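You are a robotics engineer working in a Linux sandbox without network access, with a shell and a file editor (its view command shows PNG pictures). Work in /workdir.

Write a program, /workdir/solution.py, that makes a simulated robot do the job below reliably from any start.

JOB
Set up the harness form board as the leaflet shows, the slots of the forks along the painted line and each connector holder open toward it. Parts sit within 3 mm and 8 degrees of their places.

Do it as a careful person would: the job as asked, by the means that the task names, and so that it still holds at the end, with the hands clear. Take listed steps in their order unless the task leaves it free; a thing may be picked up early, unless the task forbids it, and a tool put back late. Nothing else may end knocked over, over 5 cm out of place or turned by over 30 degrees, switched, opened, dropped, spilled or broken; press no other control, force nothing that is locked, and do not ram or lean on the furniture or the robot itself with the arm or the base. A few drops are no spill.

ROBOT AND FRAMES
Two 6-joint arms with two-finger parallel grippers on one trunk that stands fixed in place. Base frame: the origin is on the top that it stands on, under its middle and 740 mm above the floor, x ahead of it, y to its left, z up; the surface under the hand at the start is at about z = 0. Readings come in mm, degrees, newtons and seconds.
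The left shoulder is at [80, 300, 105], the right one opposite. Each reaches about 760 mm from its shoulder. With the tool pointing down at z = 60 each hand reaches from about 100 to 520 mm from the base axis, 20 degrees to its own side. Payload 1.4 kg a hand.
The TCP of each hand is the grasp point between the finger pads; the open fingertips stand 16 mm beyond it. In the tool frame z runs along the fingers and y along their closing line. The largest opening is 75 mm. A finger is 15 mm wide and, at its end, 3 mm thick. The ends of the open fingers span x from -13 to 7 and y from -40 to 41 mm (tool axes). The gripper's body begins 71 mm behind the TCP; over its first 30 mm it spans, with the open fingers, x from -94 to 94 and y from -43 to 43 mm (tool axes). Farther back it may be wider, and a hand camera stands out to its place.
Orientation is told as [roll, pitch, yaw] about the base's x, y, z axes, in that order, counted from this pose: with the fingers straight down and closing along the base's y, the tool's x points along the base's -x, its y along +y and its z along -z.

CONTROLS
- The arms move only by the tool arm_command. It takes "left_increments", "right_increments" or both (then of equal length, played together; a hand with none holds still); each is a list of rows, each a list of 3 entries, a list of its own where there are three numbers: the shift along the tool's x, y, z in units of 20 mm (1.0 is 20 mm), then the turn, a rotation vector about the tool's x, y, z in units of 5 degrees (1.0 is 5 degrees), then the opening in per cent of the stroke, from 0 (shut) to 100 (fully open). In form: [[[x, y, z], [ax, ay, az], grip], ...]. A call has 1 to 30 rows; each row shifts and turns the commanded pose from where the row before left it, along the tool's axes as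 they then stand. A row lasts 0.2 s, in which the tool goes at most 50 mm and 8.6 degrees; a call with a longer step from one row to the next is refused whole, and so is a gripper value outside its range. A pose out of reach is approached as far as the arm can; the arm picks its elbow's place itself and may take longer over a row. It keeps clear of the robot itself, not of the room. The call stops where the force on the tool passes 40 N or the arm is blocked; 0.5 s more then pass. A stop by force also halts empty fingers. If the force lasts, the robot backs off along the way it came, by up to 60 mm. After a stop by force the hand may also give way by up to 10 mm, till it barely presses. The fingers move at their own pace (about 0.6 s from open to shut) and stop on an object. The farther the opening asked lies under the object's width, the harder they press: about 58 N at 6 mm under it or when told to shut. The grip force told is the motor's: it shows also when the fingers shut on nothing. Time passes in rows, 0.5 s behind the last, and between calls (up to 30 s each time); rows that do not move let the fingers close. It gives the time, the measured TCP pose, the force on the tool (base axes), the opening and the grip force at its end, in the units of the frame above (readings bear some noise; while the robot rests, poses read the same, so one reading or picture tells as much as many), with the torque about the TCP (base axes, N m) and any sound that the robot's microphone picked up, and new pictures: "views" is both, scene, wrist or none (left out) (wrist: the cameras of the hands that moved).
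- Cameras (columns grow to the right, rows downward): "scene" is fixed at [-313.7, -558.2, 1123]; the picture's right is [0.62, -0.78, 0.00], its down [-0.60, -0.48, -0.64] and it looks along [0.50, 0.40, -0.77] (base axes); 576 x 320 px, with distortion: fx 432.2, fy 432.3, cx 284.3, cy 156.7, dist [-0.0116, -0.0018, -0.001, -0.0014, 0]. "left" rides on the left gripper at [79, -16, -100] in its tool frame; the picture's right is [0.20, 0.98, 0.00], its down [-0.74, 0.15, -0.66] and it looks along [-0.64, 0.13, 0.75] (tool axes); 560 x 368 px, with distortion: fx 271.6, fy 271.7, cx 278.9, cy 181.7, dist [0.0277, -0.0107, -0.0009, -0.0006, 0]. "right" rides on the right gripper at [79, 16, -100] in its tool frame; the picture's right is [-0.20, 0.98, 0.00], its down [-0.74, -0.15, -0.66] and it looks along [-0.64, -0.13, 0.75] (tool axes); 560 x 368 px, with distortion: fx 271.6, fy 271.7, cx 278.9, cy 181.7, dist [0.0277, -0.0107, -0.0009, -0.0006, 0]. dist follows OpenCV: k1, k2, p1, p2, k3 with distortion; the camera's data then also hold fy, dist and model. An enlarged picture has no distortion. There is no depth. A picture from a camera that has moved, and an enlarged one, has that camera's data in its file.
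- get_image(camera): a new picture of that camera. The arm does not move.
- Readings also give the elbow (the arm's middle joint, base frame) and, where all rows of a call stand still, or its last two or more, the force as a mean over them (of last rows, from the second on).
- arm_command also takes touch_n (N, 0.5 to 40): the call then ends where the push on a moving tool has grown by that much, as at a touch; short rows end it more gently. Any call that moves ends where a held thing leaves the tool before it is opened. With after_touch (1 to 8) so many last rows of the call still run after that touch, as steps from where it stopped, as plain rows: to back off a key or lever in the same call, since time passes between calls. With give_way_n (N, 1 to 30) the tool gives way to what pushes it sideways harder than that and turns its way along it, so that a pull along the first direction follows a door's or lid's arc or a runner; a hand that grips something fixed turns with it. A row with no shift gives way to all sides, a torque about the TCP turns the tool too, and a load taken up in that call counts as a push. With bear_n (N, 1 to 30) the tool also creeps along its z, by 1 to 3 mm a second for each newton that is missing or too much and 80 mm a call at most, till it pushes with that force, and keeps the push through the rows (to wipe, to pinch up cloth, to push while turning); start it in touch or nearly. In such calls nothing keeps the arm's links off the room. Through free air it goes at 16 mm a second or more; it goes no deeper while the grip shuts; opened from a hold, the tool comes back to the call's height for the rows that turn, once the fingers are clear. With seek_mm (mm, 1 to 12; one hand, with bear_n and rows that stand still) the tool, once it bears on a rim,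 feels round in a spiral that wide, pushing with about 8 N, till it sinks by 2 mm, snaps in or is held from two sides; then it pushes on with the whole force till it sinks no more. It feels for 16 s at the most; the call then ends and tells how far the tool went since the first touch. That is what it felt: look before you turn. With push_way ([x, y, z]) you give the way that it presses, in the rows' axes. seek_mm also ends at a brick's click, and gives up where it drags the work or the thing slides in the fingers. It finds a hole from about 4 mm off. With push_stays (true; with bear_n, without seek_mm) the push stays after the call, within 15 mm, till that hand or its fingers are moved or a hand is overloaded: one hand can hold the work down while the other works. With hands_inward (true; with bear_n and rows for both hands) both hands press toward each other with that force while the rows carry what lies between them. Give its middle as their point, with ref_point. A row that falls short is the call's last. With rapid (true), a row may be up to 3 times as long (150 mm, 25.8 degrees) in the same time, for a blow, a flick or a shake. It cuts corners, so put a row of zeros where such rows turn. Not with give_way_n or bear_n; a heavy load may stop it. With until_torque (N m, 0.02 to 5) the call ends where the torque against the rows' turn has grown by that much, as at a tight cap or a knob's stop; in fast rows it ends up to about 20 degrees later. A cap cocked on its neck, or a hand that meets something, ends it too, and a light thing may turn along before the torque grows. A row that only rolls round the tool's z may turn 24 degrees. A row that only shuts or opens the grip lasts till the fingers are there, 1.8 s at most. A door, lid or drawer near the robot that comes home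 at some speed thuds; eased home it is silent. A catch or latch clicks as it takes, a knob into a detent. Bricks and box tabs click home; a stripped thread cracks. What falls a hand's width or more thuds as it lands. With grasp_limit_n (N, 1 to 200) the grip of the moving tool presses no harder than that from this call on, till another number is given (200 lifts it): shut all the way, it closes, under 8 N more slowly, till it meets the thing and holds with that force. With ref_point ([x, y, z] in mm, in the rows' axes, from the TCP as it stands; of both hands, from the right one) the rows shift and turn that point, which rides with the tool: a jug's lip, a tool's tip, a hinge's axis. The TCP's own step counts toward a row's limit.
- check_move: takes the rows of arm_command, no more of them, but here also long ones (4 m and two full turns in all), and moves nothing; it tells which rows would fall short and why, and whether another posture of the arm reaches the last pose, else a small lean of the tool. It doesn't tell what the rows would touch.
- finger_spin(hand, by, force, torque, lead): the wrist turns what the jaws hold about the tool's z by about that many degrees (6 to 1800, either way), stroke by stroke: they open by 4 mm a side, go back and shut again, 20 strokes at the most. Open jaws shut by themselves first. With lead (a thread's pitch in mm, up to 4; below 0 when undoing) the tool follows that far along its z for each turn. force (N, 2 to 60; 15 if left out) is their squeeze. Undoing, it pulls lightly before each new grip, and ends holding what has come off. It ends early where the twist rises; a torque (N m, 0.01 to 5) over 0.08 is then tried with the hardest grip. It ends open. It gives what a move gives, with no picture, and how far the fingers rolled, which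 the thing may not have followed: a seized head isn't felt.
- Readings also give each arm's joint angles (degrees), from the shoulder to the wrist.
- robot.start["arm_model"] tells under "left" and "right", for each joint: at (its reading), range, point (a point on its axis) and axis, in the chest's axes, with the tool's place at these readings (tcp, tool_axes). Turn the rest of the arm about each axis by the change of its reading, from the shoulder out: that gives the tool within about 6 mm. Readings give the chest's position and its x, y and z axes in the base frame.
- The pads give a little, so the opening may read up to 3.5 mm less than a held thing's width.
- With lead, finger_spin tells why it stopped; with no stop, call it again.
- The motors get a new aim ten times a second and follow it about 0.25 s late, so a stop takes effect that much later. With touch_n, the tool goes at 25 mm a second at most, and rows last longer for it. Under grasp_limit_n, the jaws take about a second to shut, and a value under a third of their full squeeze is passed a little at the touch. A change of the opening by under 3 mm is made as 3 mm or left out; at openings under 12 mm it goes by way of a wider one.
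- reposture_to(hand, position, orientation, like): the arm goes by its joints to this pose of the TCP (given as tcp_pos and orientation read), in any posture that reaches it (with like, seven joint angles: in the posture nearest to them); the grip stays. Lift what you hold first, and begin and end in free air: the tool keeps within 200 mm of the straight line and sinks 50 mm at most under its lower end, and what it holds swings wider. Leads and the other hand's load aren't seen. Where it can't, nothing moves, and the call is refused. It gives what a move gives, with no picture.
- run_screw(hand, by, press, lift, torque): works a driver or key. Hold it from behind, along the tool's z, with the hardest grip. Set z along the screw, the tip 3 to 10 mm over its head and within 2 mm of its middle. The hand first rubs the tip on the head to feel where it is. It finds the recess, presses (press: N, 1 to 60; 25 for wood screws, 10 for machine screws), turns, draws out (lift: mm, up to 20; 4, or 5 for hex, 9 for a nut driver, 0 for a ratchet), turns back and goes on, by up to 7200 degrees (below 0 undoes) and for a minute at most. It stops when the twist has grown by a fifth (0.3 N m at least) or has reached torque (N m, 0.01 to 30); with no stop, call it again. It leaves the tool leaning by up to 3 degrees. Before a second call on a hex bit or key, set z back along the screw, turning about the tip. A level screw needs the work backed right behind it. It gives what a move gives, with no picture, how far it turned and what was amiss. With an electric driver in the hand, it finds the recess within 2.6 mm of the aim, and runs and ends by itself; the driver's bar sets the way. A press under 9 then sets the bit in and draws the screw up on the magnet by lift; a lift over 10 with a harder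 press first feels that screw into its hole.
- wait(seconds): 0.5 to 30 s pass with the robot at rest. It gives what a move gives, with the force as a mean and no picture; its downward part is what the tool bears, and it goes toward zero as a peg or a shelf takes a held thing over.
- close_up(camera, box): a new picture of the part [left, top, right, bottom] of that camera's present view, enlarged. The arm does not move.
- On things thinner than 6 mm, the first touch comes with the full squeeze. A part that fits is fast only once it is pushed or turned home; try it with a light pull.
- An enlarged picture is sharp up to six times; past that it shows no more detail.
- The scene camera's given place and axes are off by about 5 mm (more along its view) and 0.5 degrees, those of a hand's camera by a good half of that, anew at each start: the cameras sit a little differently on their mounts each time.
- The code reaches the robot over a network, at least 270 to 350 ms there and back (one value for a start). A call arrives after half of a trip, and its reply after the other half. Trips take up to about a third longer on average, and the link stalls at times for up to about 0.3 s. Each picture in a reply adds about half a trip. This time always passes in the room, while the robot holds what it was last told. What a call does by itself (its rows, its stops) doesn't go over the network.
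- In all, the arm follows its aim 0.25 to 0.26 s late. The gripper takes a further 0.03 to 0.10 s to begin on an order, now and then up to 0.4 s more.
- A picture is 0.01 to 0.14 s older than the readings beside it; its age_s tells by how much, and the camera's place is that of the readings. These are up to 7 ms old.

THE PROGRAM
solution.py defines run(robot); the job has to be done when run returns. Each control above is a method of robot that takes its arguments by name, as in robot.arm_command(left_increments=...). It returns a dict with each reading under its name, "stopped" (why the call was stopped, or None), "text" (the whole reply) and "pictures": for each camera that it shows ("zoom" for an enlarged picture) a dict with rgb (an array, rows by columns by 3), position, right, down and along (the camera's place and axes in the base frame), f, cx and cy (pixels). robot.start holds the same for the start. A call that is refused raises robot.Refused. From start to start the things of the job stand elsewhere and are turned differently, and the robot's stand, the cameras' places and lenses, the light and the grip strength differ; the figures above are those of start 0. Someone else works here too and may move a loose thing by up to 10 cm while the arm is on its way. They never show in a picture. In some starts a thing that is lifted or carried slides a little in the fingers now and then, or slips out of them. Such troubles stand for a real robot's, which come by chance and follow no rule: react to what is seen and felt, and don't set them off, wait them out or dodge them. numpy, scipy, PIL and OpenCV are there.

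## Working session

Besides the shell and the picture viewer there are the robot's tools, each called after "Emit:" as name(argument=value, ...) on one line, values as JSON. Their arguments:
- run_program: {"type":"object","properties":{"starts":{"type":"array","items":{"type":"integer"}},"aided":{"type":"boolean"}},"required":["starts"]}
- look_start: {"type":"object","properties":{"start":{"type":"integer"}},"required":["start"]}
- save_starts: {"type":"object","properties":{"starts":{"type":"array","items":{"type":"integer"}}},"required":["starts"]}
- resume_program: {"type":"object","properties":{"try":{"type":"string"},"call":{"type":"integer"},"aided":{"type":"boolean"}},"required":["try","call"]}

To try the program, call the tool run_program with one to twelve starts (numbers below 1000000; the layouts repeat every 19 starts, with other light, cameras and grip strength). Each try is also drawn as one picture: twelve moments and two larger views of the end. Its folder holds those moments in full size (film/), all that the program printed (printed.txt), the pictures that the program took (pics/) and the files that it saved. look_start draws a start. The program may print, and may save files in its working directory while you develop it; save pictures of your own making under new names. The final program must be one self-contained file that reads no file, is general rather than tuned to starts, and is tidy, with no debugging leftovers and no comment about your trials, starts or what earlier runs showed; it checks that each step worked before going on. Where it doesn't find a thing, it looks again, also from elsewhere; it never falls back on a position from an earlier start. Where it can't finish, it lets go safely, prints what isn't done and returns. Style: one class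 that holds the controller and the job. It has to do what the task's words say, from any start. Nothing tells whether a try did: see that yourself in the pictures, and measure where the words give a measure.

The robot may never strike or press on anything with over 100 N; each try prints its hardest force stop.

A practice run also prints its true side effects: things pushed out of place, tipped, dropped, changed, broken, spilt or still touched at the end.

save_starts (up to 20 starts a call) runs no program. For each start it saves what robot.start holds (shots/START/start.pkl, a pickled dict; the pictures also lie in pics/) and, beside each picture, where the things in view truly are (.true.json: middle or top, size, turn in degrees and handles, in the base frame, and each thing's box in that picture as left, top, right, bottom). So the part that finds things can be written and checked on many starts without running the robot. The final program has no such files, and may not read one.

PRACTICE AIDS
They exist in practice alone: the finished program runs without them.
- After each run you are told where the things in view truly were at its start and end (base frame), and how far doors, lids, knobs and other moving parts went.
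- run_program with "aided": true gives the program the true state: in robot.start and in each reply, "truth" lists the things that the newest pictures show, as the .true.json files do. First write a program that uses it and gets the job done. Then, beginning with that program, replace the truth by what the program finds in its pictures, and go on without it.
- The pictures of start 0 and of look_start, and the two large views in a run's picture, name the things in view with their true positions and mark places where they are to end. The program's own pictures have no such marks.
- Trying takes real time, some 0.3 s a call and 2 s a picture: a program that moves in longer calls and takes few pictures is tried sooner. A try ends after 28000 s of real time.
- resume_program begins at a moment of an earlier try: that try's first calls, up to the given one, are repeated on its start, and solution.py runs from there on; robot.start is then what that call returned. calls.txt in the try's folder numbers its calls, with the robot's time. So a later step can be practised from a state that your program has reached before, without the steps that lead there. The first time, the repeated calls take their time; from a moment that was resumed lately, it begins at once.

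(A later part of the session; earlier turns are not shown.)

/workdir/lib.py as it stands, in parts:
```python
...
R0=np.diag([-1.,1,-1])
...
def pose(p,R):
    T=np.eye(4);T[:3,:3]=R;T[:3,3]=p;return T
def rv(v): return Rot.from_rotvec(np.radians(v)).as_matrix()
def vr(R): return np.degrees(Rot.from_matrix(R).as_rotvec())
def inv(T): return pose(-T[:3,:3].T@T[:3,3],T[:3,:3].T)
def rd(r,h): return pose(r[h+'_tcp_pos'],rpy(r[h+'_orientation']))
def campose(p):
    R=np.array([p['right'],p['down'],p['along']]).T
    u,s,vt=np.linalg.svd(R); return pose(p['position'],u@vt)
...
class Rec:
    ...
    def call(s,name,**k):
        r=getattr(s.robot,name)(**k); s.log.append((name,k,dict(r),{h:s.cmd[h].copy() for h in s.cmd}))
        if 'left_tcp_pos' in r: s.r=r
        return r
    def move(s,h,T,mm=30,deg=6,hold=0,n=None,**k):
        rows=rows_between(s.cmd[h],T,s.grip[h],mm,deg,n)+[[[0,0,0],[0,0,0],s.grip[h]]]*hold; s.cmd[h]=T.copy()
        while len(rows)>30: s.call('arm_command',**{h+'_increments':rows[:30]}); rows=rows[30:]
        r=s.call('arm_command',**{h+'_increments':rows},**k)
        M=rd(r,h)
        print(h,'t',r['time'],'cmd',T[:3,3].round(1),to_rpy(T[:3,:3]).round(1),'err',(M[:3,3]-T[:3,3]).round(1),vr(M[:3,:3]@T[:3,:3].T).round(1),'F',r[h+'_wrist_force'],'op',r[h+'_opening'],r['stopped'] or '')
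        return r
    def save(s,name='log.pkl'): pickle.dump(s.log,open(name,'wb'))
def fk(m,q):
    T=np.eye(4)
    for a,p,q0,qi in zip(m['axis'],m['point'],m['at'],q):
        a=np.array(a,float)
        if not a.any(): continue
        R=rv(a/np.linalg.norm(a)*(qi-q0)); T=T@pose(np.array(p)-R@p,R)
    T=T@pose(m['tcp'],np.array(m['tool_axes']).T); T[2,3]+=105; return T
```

Emit:
run_program(starts=[0])

```text
start 0: the program ran to its end; ended at 51 s after 40 calls; force stops 0; side effects: none; picture: runs/004_start0/film.png
truly, at the start (base frame, mm): routing fork middle [324.0, 457.0, 31.0], turned -38.0 degrees; routing fork middle [575.0, 318.0, 31.0], turned 122.0 degrees; routing fork middle [362.0, -346.0, 31.0], turned 161.0 degrees; routing fork middle [182.0, -157.0, 31.0], turned 178.0 degrees; corner post middle [486.0, 377.0, 31.0], turned 143.0 degrees; corner post middle [294.0, 254.0, 31.0], turned -144.0 degrees; corner post middle [553.0, -262.0, 31.0], turned -25.0 degrees; red connector holder middle [454.0, 234.0, 22.0], turned -72.0 degrees; green connector holder middle [111.0, 30.0, 22.0], turned -19.0 degrees; black connector holder middle [451.0, -361.0, 22.0], turned -101.0 degrees; peg block middle [349.0, 338.0, 11.0], turned -91.0 degrees; peg block middle [335.0, -252.0, 11.0], turned -91.0 degrees; orange fuse middle [319.0, -482.0, 25.0], turned -91.0 degrees; green fuse middle [269.0, -480.0, 25.0], turned -91.0 degrees; red fuse middle [318.0, -522.0, 25.0], turned -91.0 degrees; yellow fuse middle [219.0, -479.0, 25.0], turned -91.0 degrees
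truly, at the end (base frame, mm): routing fork middle [324.0, 457.0, 31.0], turned -38.0 degrees; routing fork middle [575.0, 318.0, 31.0], turned 122.0 degrees; routing fork middle [362.0, -346.0, 31.0], turned 161.0 degrees; routing fork middle [182.0, -157.0, 31.0], turned 178.0 degrees; corner post middle [486.0, 377.0, 31.0], turned 143.0 degrees; corner post middle [294.0, 254.0, 31.0], turned -144.0 degrees; corner post middle [553.0, -262.0, 31.0], turned -25.0 degrees; red connector holder middle [454.0, 234.0, 22.0], turned -72.0 degrees; green connector holder middle [111.0, 30.0, 22.0], turned -19.0 degrees; black connector holder middle [451.0, -361.0, 22.0], turned -101.0 degrees; peg block middle [335.0, -252.0, 11.0], turned -91.0 degrees; peg block middle [349.0, 338.0, 11.0], turned -91.0 degrees; orange fuse middle [319.0, -482.0, 25.0], turned -91.0 degrees; green fuse middle [269.0, -480.0, 25.0], turned -91.0 degrees; red fuse middle [318.0, -522.0, 25.0], turned -91.0 degrees; yellow fuse middle [219.0, -479.0, 25.0], turned -91.0 degrees
.5] [ -8.2 -12.4  10.6] F [2.8, -1.7, 1.5] op 74.9 
left t 31.2 cmd [301. 100. 120.] [  0.   0. -40.] err [ 33.1  71.6 -23.8] [ -8.3 -12.3  10.5] F [3.9, -1.0, 0.9] op 74.9 
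left t 32.2 cmd [300. 100. 120.] [  0.   0. -40.] err [ 33.2  70.9 -24.4] [ -8.2 -12.2  10.4] F [4.8, -1.3, 2.0] op 74.9 
left t 33.1 cmd [300. 101. 120.] [  0.   0. -40.] err [ 32.2  70.9 -24.3] [ -8.2 -12.2  10.5] F [4.5, -2.0, 1.5] op 74.9 
left t 34.1 cmd [300. 102. 120.] [  0.   0. -40.] err [ 31.8  71.6 -25. ] [ -8.1 -12.1  10.7] F [4.4, -2.7, 0.9] op 74.9 
left t 35.2 cmd [300. 103. 120.] [  0.   0. -40.] err [ 31.8  71.3 -24.3] [ -8.2 -12.2  10.7] F [3.4, -2.2, 0.8] op 74.9 
left t 36.2 cmd [300. 104. 120.] [  0.   0. -40.] err [ 31.6  71.3 -24.6] [ -8.1 -12.1  10.8] F [2.6, -2.1, 0.9] op 74.9 
left t 37.2 cmd [300. 105. 120.] [  0.   0. -40.] err [ 31.6  71.1 -25. ] [ -8.1 -12.2  10.8] F [3.2, -1.5, 1.8] op 74.9 
left t 38.2 cmd [300. 104. 120.] [  0.   0. -40.] err [ 31.5  71.7 -25.1] [ -8.1 -12.2  10.7] F [0.2, 0.0, 1.0] op 74.9 
left t 39.3 cmd [300. 103. 120.] [  0.   0. -40.] err [ 31.7  72.  -24.6] [ -8.1 -12.3  10.6] F [-1.5, 1.0, -2.1] op 74.9 
left t 40.3 cmd [300. 102. 120.] [  0.   0. -40.] err [ 32.6  71.7 -24. ] [ -8.3 -12.4  10.5] F [-2.8, 2.8, -1.6] op 74.9 
left t 41.4 cmd [300. 101. 120.] [  0.   0. -40.] err [ 32.6  72.  -24.3] [ -8.2 -12.3  10.4] F [-4.6, 3.1, -2.8] op 74.9 
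left t 42.4 cmd [300. 100. 120.] [  0.   0. -40.] err [ 32.6  72.6 -24.4] [ -8.2 -12.3  10.4] F [-3.0, 2.8, -2.2] op 74.9 
left t 43.4 cmd [300. 100. 121.] [  0.   0. -40.] err [ 33.8  71.1 -23.1] [ -8.4 -12.6  10.3] F [-4.5, 1.6, -2.2] op 74.9 
left t 44.4 cmd [300. 100. 122.] [  0.   0. -40.] err [ 33.5  72.  -23.9] [ -8.3 -12.5  10.4] F [-0.5, -0.8, -1.9] op 74.9 
left t 45.4 cmd [300. 100. 123.] [  0.   0. -40.] err [ 33.5  72.  -24.9] [ -8.3 -12.5  10.4] F [-0.6, 0.3, -2.6] op 74.9 
left t 46.4 cmd [300. 100. 124.] [  0.   0. -40.] err [ 33.4  71.7 -25. ] [ -8.3 -12.5  10.4] F [-0.2, -0.5, -2.0] op 74.9 
left t 47.5 cmd [300. 100. 123.] [  0.   0. -40.] err [ 33.4  71.7 -24.1] [ -8.3 -12.4  10.4] F [1.8, 0.2, 0.7] op 74.9 
left t 48.5 cmd [300. 100. 122.] [  0.   0. -40.] err [ 32.8  72.3 -24. ] [ -8.3 -12.3  10.4] F [2.3, -1.3, 1.7] op 74.9 
left t 49.6 cmd [300. 100. 121.] [  0.   0. -40.] err [ 33.2  72.5 -23.4] [ -8.3 -12.3  10.5] F [0.6, -0.8, 2.3] op 74.9 
left t 50.5 cmd [300. 100. 120.] [  0.   0. -40.] err [ 32.6  72.5 -23.1] [ -8.3 -12.3  10.4] F [2.0, -0.4, 1.7] op 74.9
```

```bash
cd /workdir; ls runs/004_start0; head -40 runs/004_start0/printed.txt | cut -c1-220
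```

```text
calls.txt
film
film.png
log.pkl
pics
printed.txt
solution.py
/workdir/runs/004_start0
left t 1.7 cmd [330. 200. 180.] [  0.   0. -20.] err [ 12.2  19.8 -10.5] [-0.3 -0.3  3.6] F [0.1, 0.2, -1.9] op 74.9 
left t 3.1 cmd [330. 100. 180.] [  0.   0. -30.] err [ 13.7  85.4 -11.2] [-0.6 -0.5 10.5] F [-4.0, 1.8, -3.1] op 74.9 
left t 4.6 cmd [300.  40. 180.] [  0.   0. -40.] err [ 23.8  80.9 -14.1] [-0.7 -0.8 10.4] F [-4.9, 3.6, -4.3] op 74.9 
left t 6.0 cmd [300.  40. 120.] [  0.   0. -40.] err [ 27.1  78.4 -12.4] [-0.4 -0.4 10.5] F [1.1, -1.4, 2.5] op 74.9 
left t 8.3 cmd [300. 100. 120.] [0. 0. 0.] err [ 16.9  78.7 -13.5] [-0.1 -0.2 10.2] F [5.0, -1.7, 1.1] op 74.9 
left t 12.3 cmd [300. 100. 120.] [  0.   0. -90.] err [ 15.9  79.5 -12.3] [-0.2 -0.1 10.9] F [4.0, -2.3, 1.6] op 74.9 
left t 15.3 cmd [300. 100. 160.] [  0. -25. -40.] err [ 14.4  79.3 -12.7] [-0.4 -0.3  9.9] F [3.9, -2.5, 3.4] op 74.9 
left t 17.3 cmd [300. 100. 200.] [ -0.  15. -40.] err [ 14.6  80.6 -27.5] [ -8.8 -12.3  10.6] F [-3.9, 2.3, -1.0] op 74.9 
time: 17.3
left_tcp_pos: [314.6, 180.6, 172.5]
left_orientation: [-0.2, -0.1, -29.4]
left_wrist_force: [-3.9, 2.3, -1.0]
left_moment: [0.0, 0.03, 0.05]
left_opening: 74.9
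left_gripper_force: 0.1
left_joint angles: [25.6, 12.7, 0.0, 79.6, 87.7, 89.8, -3.8]
left_elbow: [129.9, 266.0, 363.2]
left hand out of reach, approached as far as the arm can: row 5 (row 5: joint 4 at its end (1 is at the shoulder); short by 3.0 mm and 3.0 degrees)
right_tcp_pos: [398.8, -297.9, 130.9]
right_orientation: [0.2, -0.3, -0.2]
right_wrist_force: [0.6, -0.8, -0.4]
right_moment: [-0.01, -0.02, 0.0]
right_opening: 74.9
right_gripper_force: 0.0
right_joint angles: [0.2, 24.7, 0.0, 72.9, 82.0, 89.8, 0.4]
right_elbow: [190.0, -300.1, 345.0]
left joints allow a turn about the tool's z of: [120.0, -130.0]
chest position: [-0.1, 0.1, 105.1]
chest axes: [[1.0, 0.0, 0.0], [0.0, 1.0, 0.0], [0.0, 0.0, 1.0]]
left t 18.9 cmd [300. 100. 120.] [  0.   0. -40.] err [ 33.4  69.9 -24.2] [ -8.2 -12.1  10.6] F [4.5, -3.5, 2.3] op 74.9 
left t 19.9 cmd [300. 100. 120.] [  0.   0. -40.] err [ 33.5  69.7 -24.3] [ -8.2 -12.1  10.5] F [3.9, -2.2, 1.3] op 74.9 
left t 20.9 cmd [300. 100. 120.] [  0.   0. -40.] err [ 33.5  69.7 -24.3] [ -8.2 -12.1  10.5] F [4.0, -3.0, 0.7] op 74.9 
left t 21.9 cmd [300. 100. 120.] [  0.   0. -40.] err [ 33.5  69.7 -24.3] [ -8.2 -12.1  10.5] F [4.6, -2.0, 1.7] op 74.9 
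left t 23.0 cmd [301. 100. 120.] [  0.   0. -40.] err [ 32.5  69.7 -24.3] [ -8.2 -12.1  10.5] F [3.7, -1.4, 1.2] op 74.9 
left t 24.0 cmd [302. 100. 120.] [  0.   0. -40.] err [ 32.3  69.9 -24.7] [ -8.2 -12.2  10.6] F [-2.6, 1.7, -1.2] op 74.9 
left t 25.0 cmd [303. 100. 120.] [  0.   0. -40.] err [ 32.1  70.6 -23.9] [ -8.3 -12.3  10.7] F [-2.7, -0.2, -2.1] op 74.9 
left t 26.1 cmd [304. 100. 120.] [  0.   0. -40.] err [ 32.   70.2 -23.2] [ -8.3 -12.4  10.7] F [-3.8, 1.2, -1.7] op 74.9 
left t 27.1 cmd [305. 100. 120.] [  0.   0. -40.] err [ 33.1  70.9 -22.2] [ -8.4 -12.6  10.7] F [-5.3, 2.5, -2.9] op 74.9 
left t 28.1 cmd [304. 100. 120.] [  0.   0. -40.] err [ 33.6  71.  -22.2] [ -8.4 -12.6  10.7] F [3.5, -2.2, 1.5] op 74.9 
```

```bash
cd /workdir; python3 -c "
import pickle
L=pickle.load(open('runs/004_start0/log.pkl','rb'))
for e in L[1:4]:
    print([l for l in e[2]['text'].split('\n') if not l.startswith(('right','chest'))], len(e[1]['left_increments']))
    print(e[2].keys())
"
```

```text
['time: 1.7', 'left_tcp_pos: [342.2, 219.8, 169.5]', 'left_orientation: [-0.2, -0.4, -16.4]', 'left_wrist_force: [0.1, 0.2, -1.9]', 'left_moment: [-0.06, -0.04, -0.04]', 'left_opening: 74.9', 'left_gripper_force: 0.0', 'left_joint angles: [15.8, 15.0, 0.0, 77.3, 87.3, 89.8, -0.5]', 'left_elbow: [144.9, 276.0, 359.8]', 'left hand out of reach, approached as far as the arm can: row 5 (row 5: joint 4 at its end (1 is at the shoulder); short by 24.0 mm and 4.0 degrees)', "left joints allow a turn about the tool's z of: [120.0, -120.0]"] 5
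dict_keys(['stopped', 'text', 'time', 'left_tcp_pos', 'left_orientation', 'left_wrist_force', 'left_moment', 'left_opening', 'left_gripper_force', 'left_joint angles', 'left_elbow', 'left hand out of reach, approached as far as the arm can', 'right_tcp_pos', 'right_orientation', 'right_wrist_force', 'right_moment', 'right_opening', 'right_gripper_force', 'right_joint angles', 'right_elbow', "left joints allow a turn about the tool's z of", 'chest position', 'chest axes', 'pictures'])
['time: 3.1', 'left_tcp_pos: [343.7, 185.4, 168.8]', 'left_orientation: [-0.3, -0.7, -19.5]', 'left_wrist_force: [-4.0, 1.8, -3.1]', 'left_moment: [0.03, -0.03, -0.03]', 'left_opening: 74.9', 'left_gripper_force: 0.1', 'left_joint angles: [21.5, 17.7, 0.0, 73.9, 87.7, 89.7, 2.1]', 'left_elbow: [153.0, 263.1, 356.0]', 'left hand out of reach, approached as far as the arm can: row 2 (row 2: joint 4 at its end (1 is at the shoulder); short by 18.0 mm and 2.0 degrees)', "left joints allow a turn about the tool's z of: [120.0, -120.0]"] 4
dict_keys(['stopped', 'text', 'time', 'left_tcp_pos', 'left_orientation', 'left_wrist_force', 'left_moment', 'left_opening', 'left_gripper_force', 'left_joint angles', 'left_elbow', 'left hand out of reach, approached as far as the arm can', 'right_tcp_pos', 'right_orientation', 'right_wrist_force', 'right_moment', 'right_opening', 'right_gripper_force', 'right_joint angles', 'right_elbow', "left joints allow a turn about the tool's z of", 'chest position', 'chest axes', 'pictures'])
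['time: 4.6', 'left_tcp_pos: [323.8, 120.9, 165.9]', 'left_orientation: [-0.1, -1.1, -29.6]', 'left_wrist_force: [-4.9, 3.6, -4.3]', 'left_moment: [-0.02, -0.02, -0.05]', 'left_opening: 74.9', 'left_gripper_force: 0.1', 'left_joint angles: [33.6, 20.4, 0.0, 70.8, 87.7, 90.0, 4.0]', 'left_elbow: [153.0, 238.1, 352.1]', "left joints allow a turn about the tool's z of: [0.0, 0.0]"] 3
dict_keys(['stopped', 'text', 'time', 'left_tcp_pos', 'left_orientation', 'left_wrist_force', 'left_moment', 'left_opening', 'left_gripper_force', 'left_joint angles', 'left_elbow', 'right_tcp_pos', 'right_orientation', 'right_wrist_force', 'right_moment', 'right_opening', 'right_gripper_force', 'right_joint angles', 'right_elbow', "left joints allow a turn about the tool's z of", 'chest position', 'chest axes', 'pictures'])
```

View /workdir/runs/004_start0/film.png

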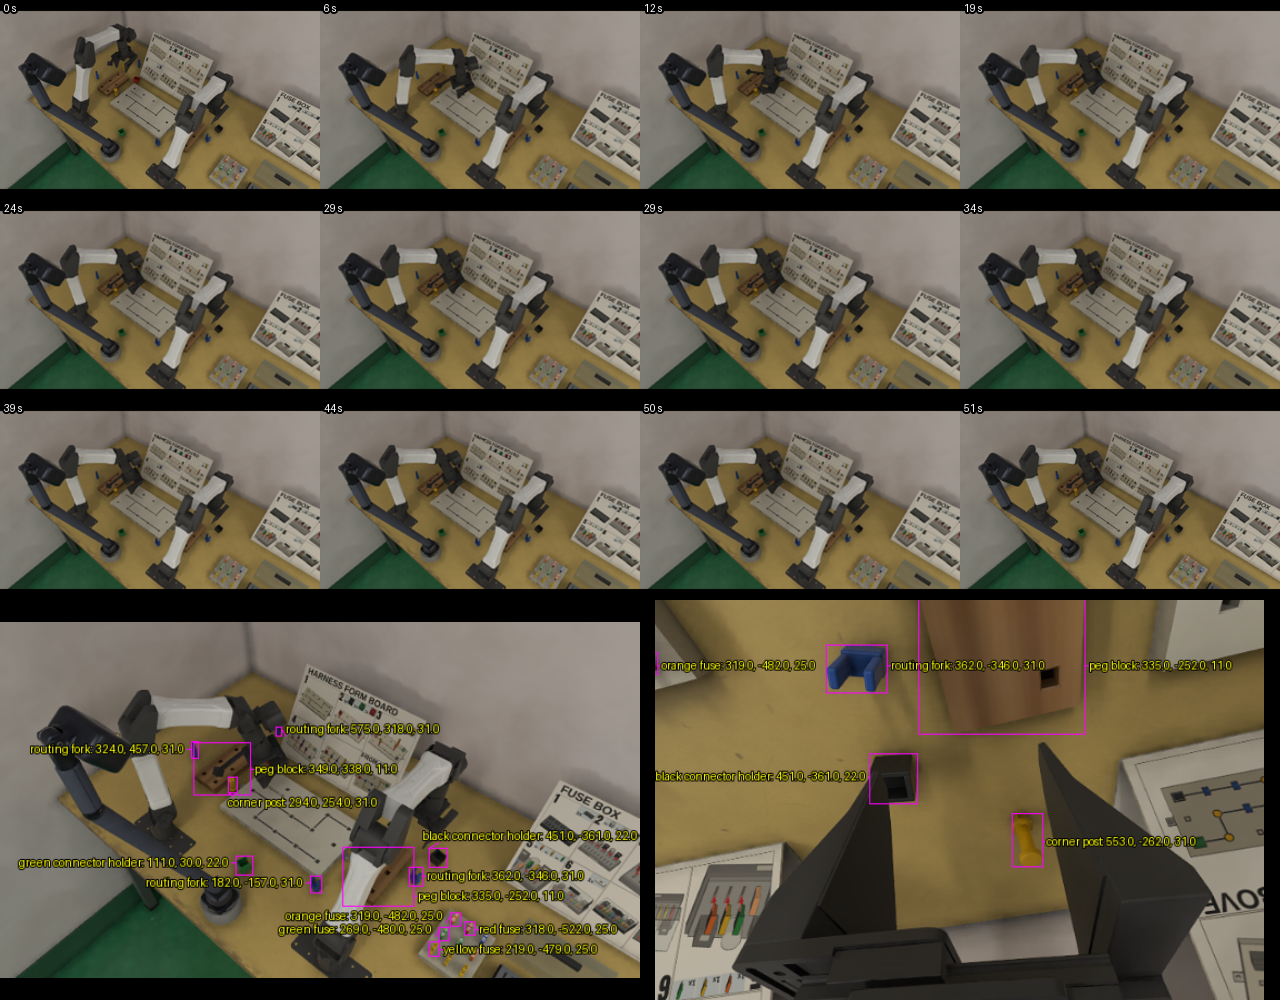

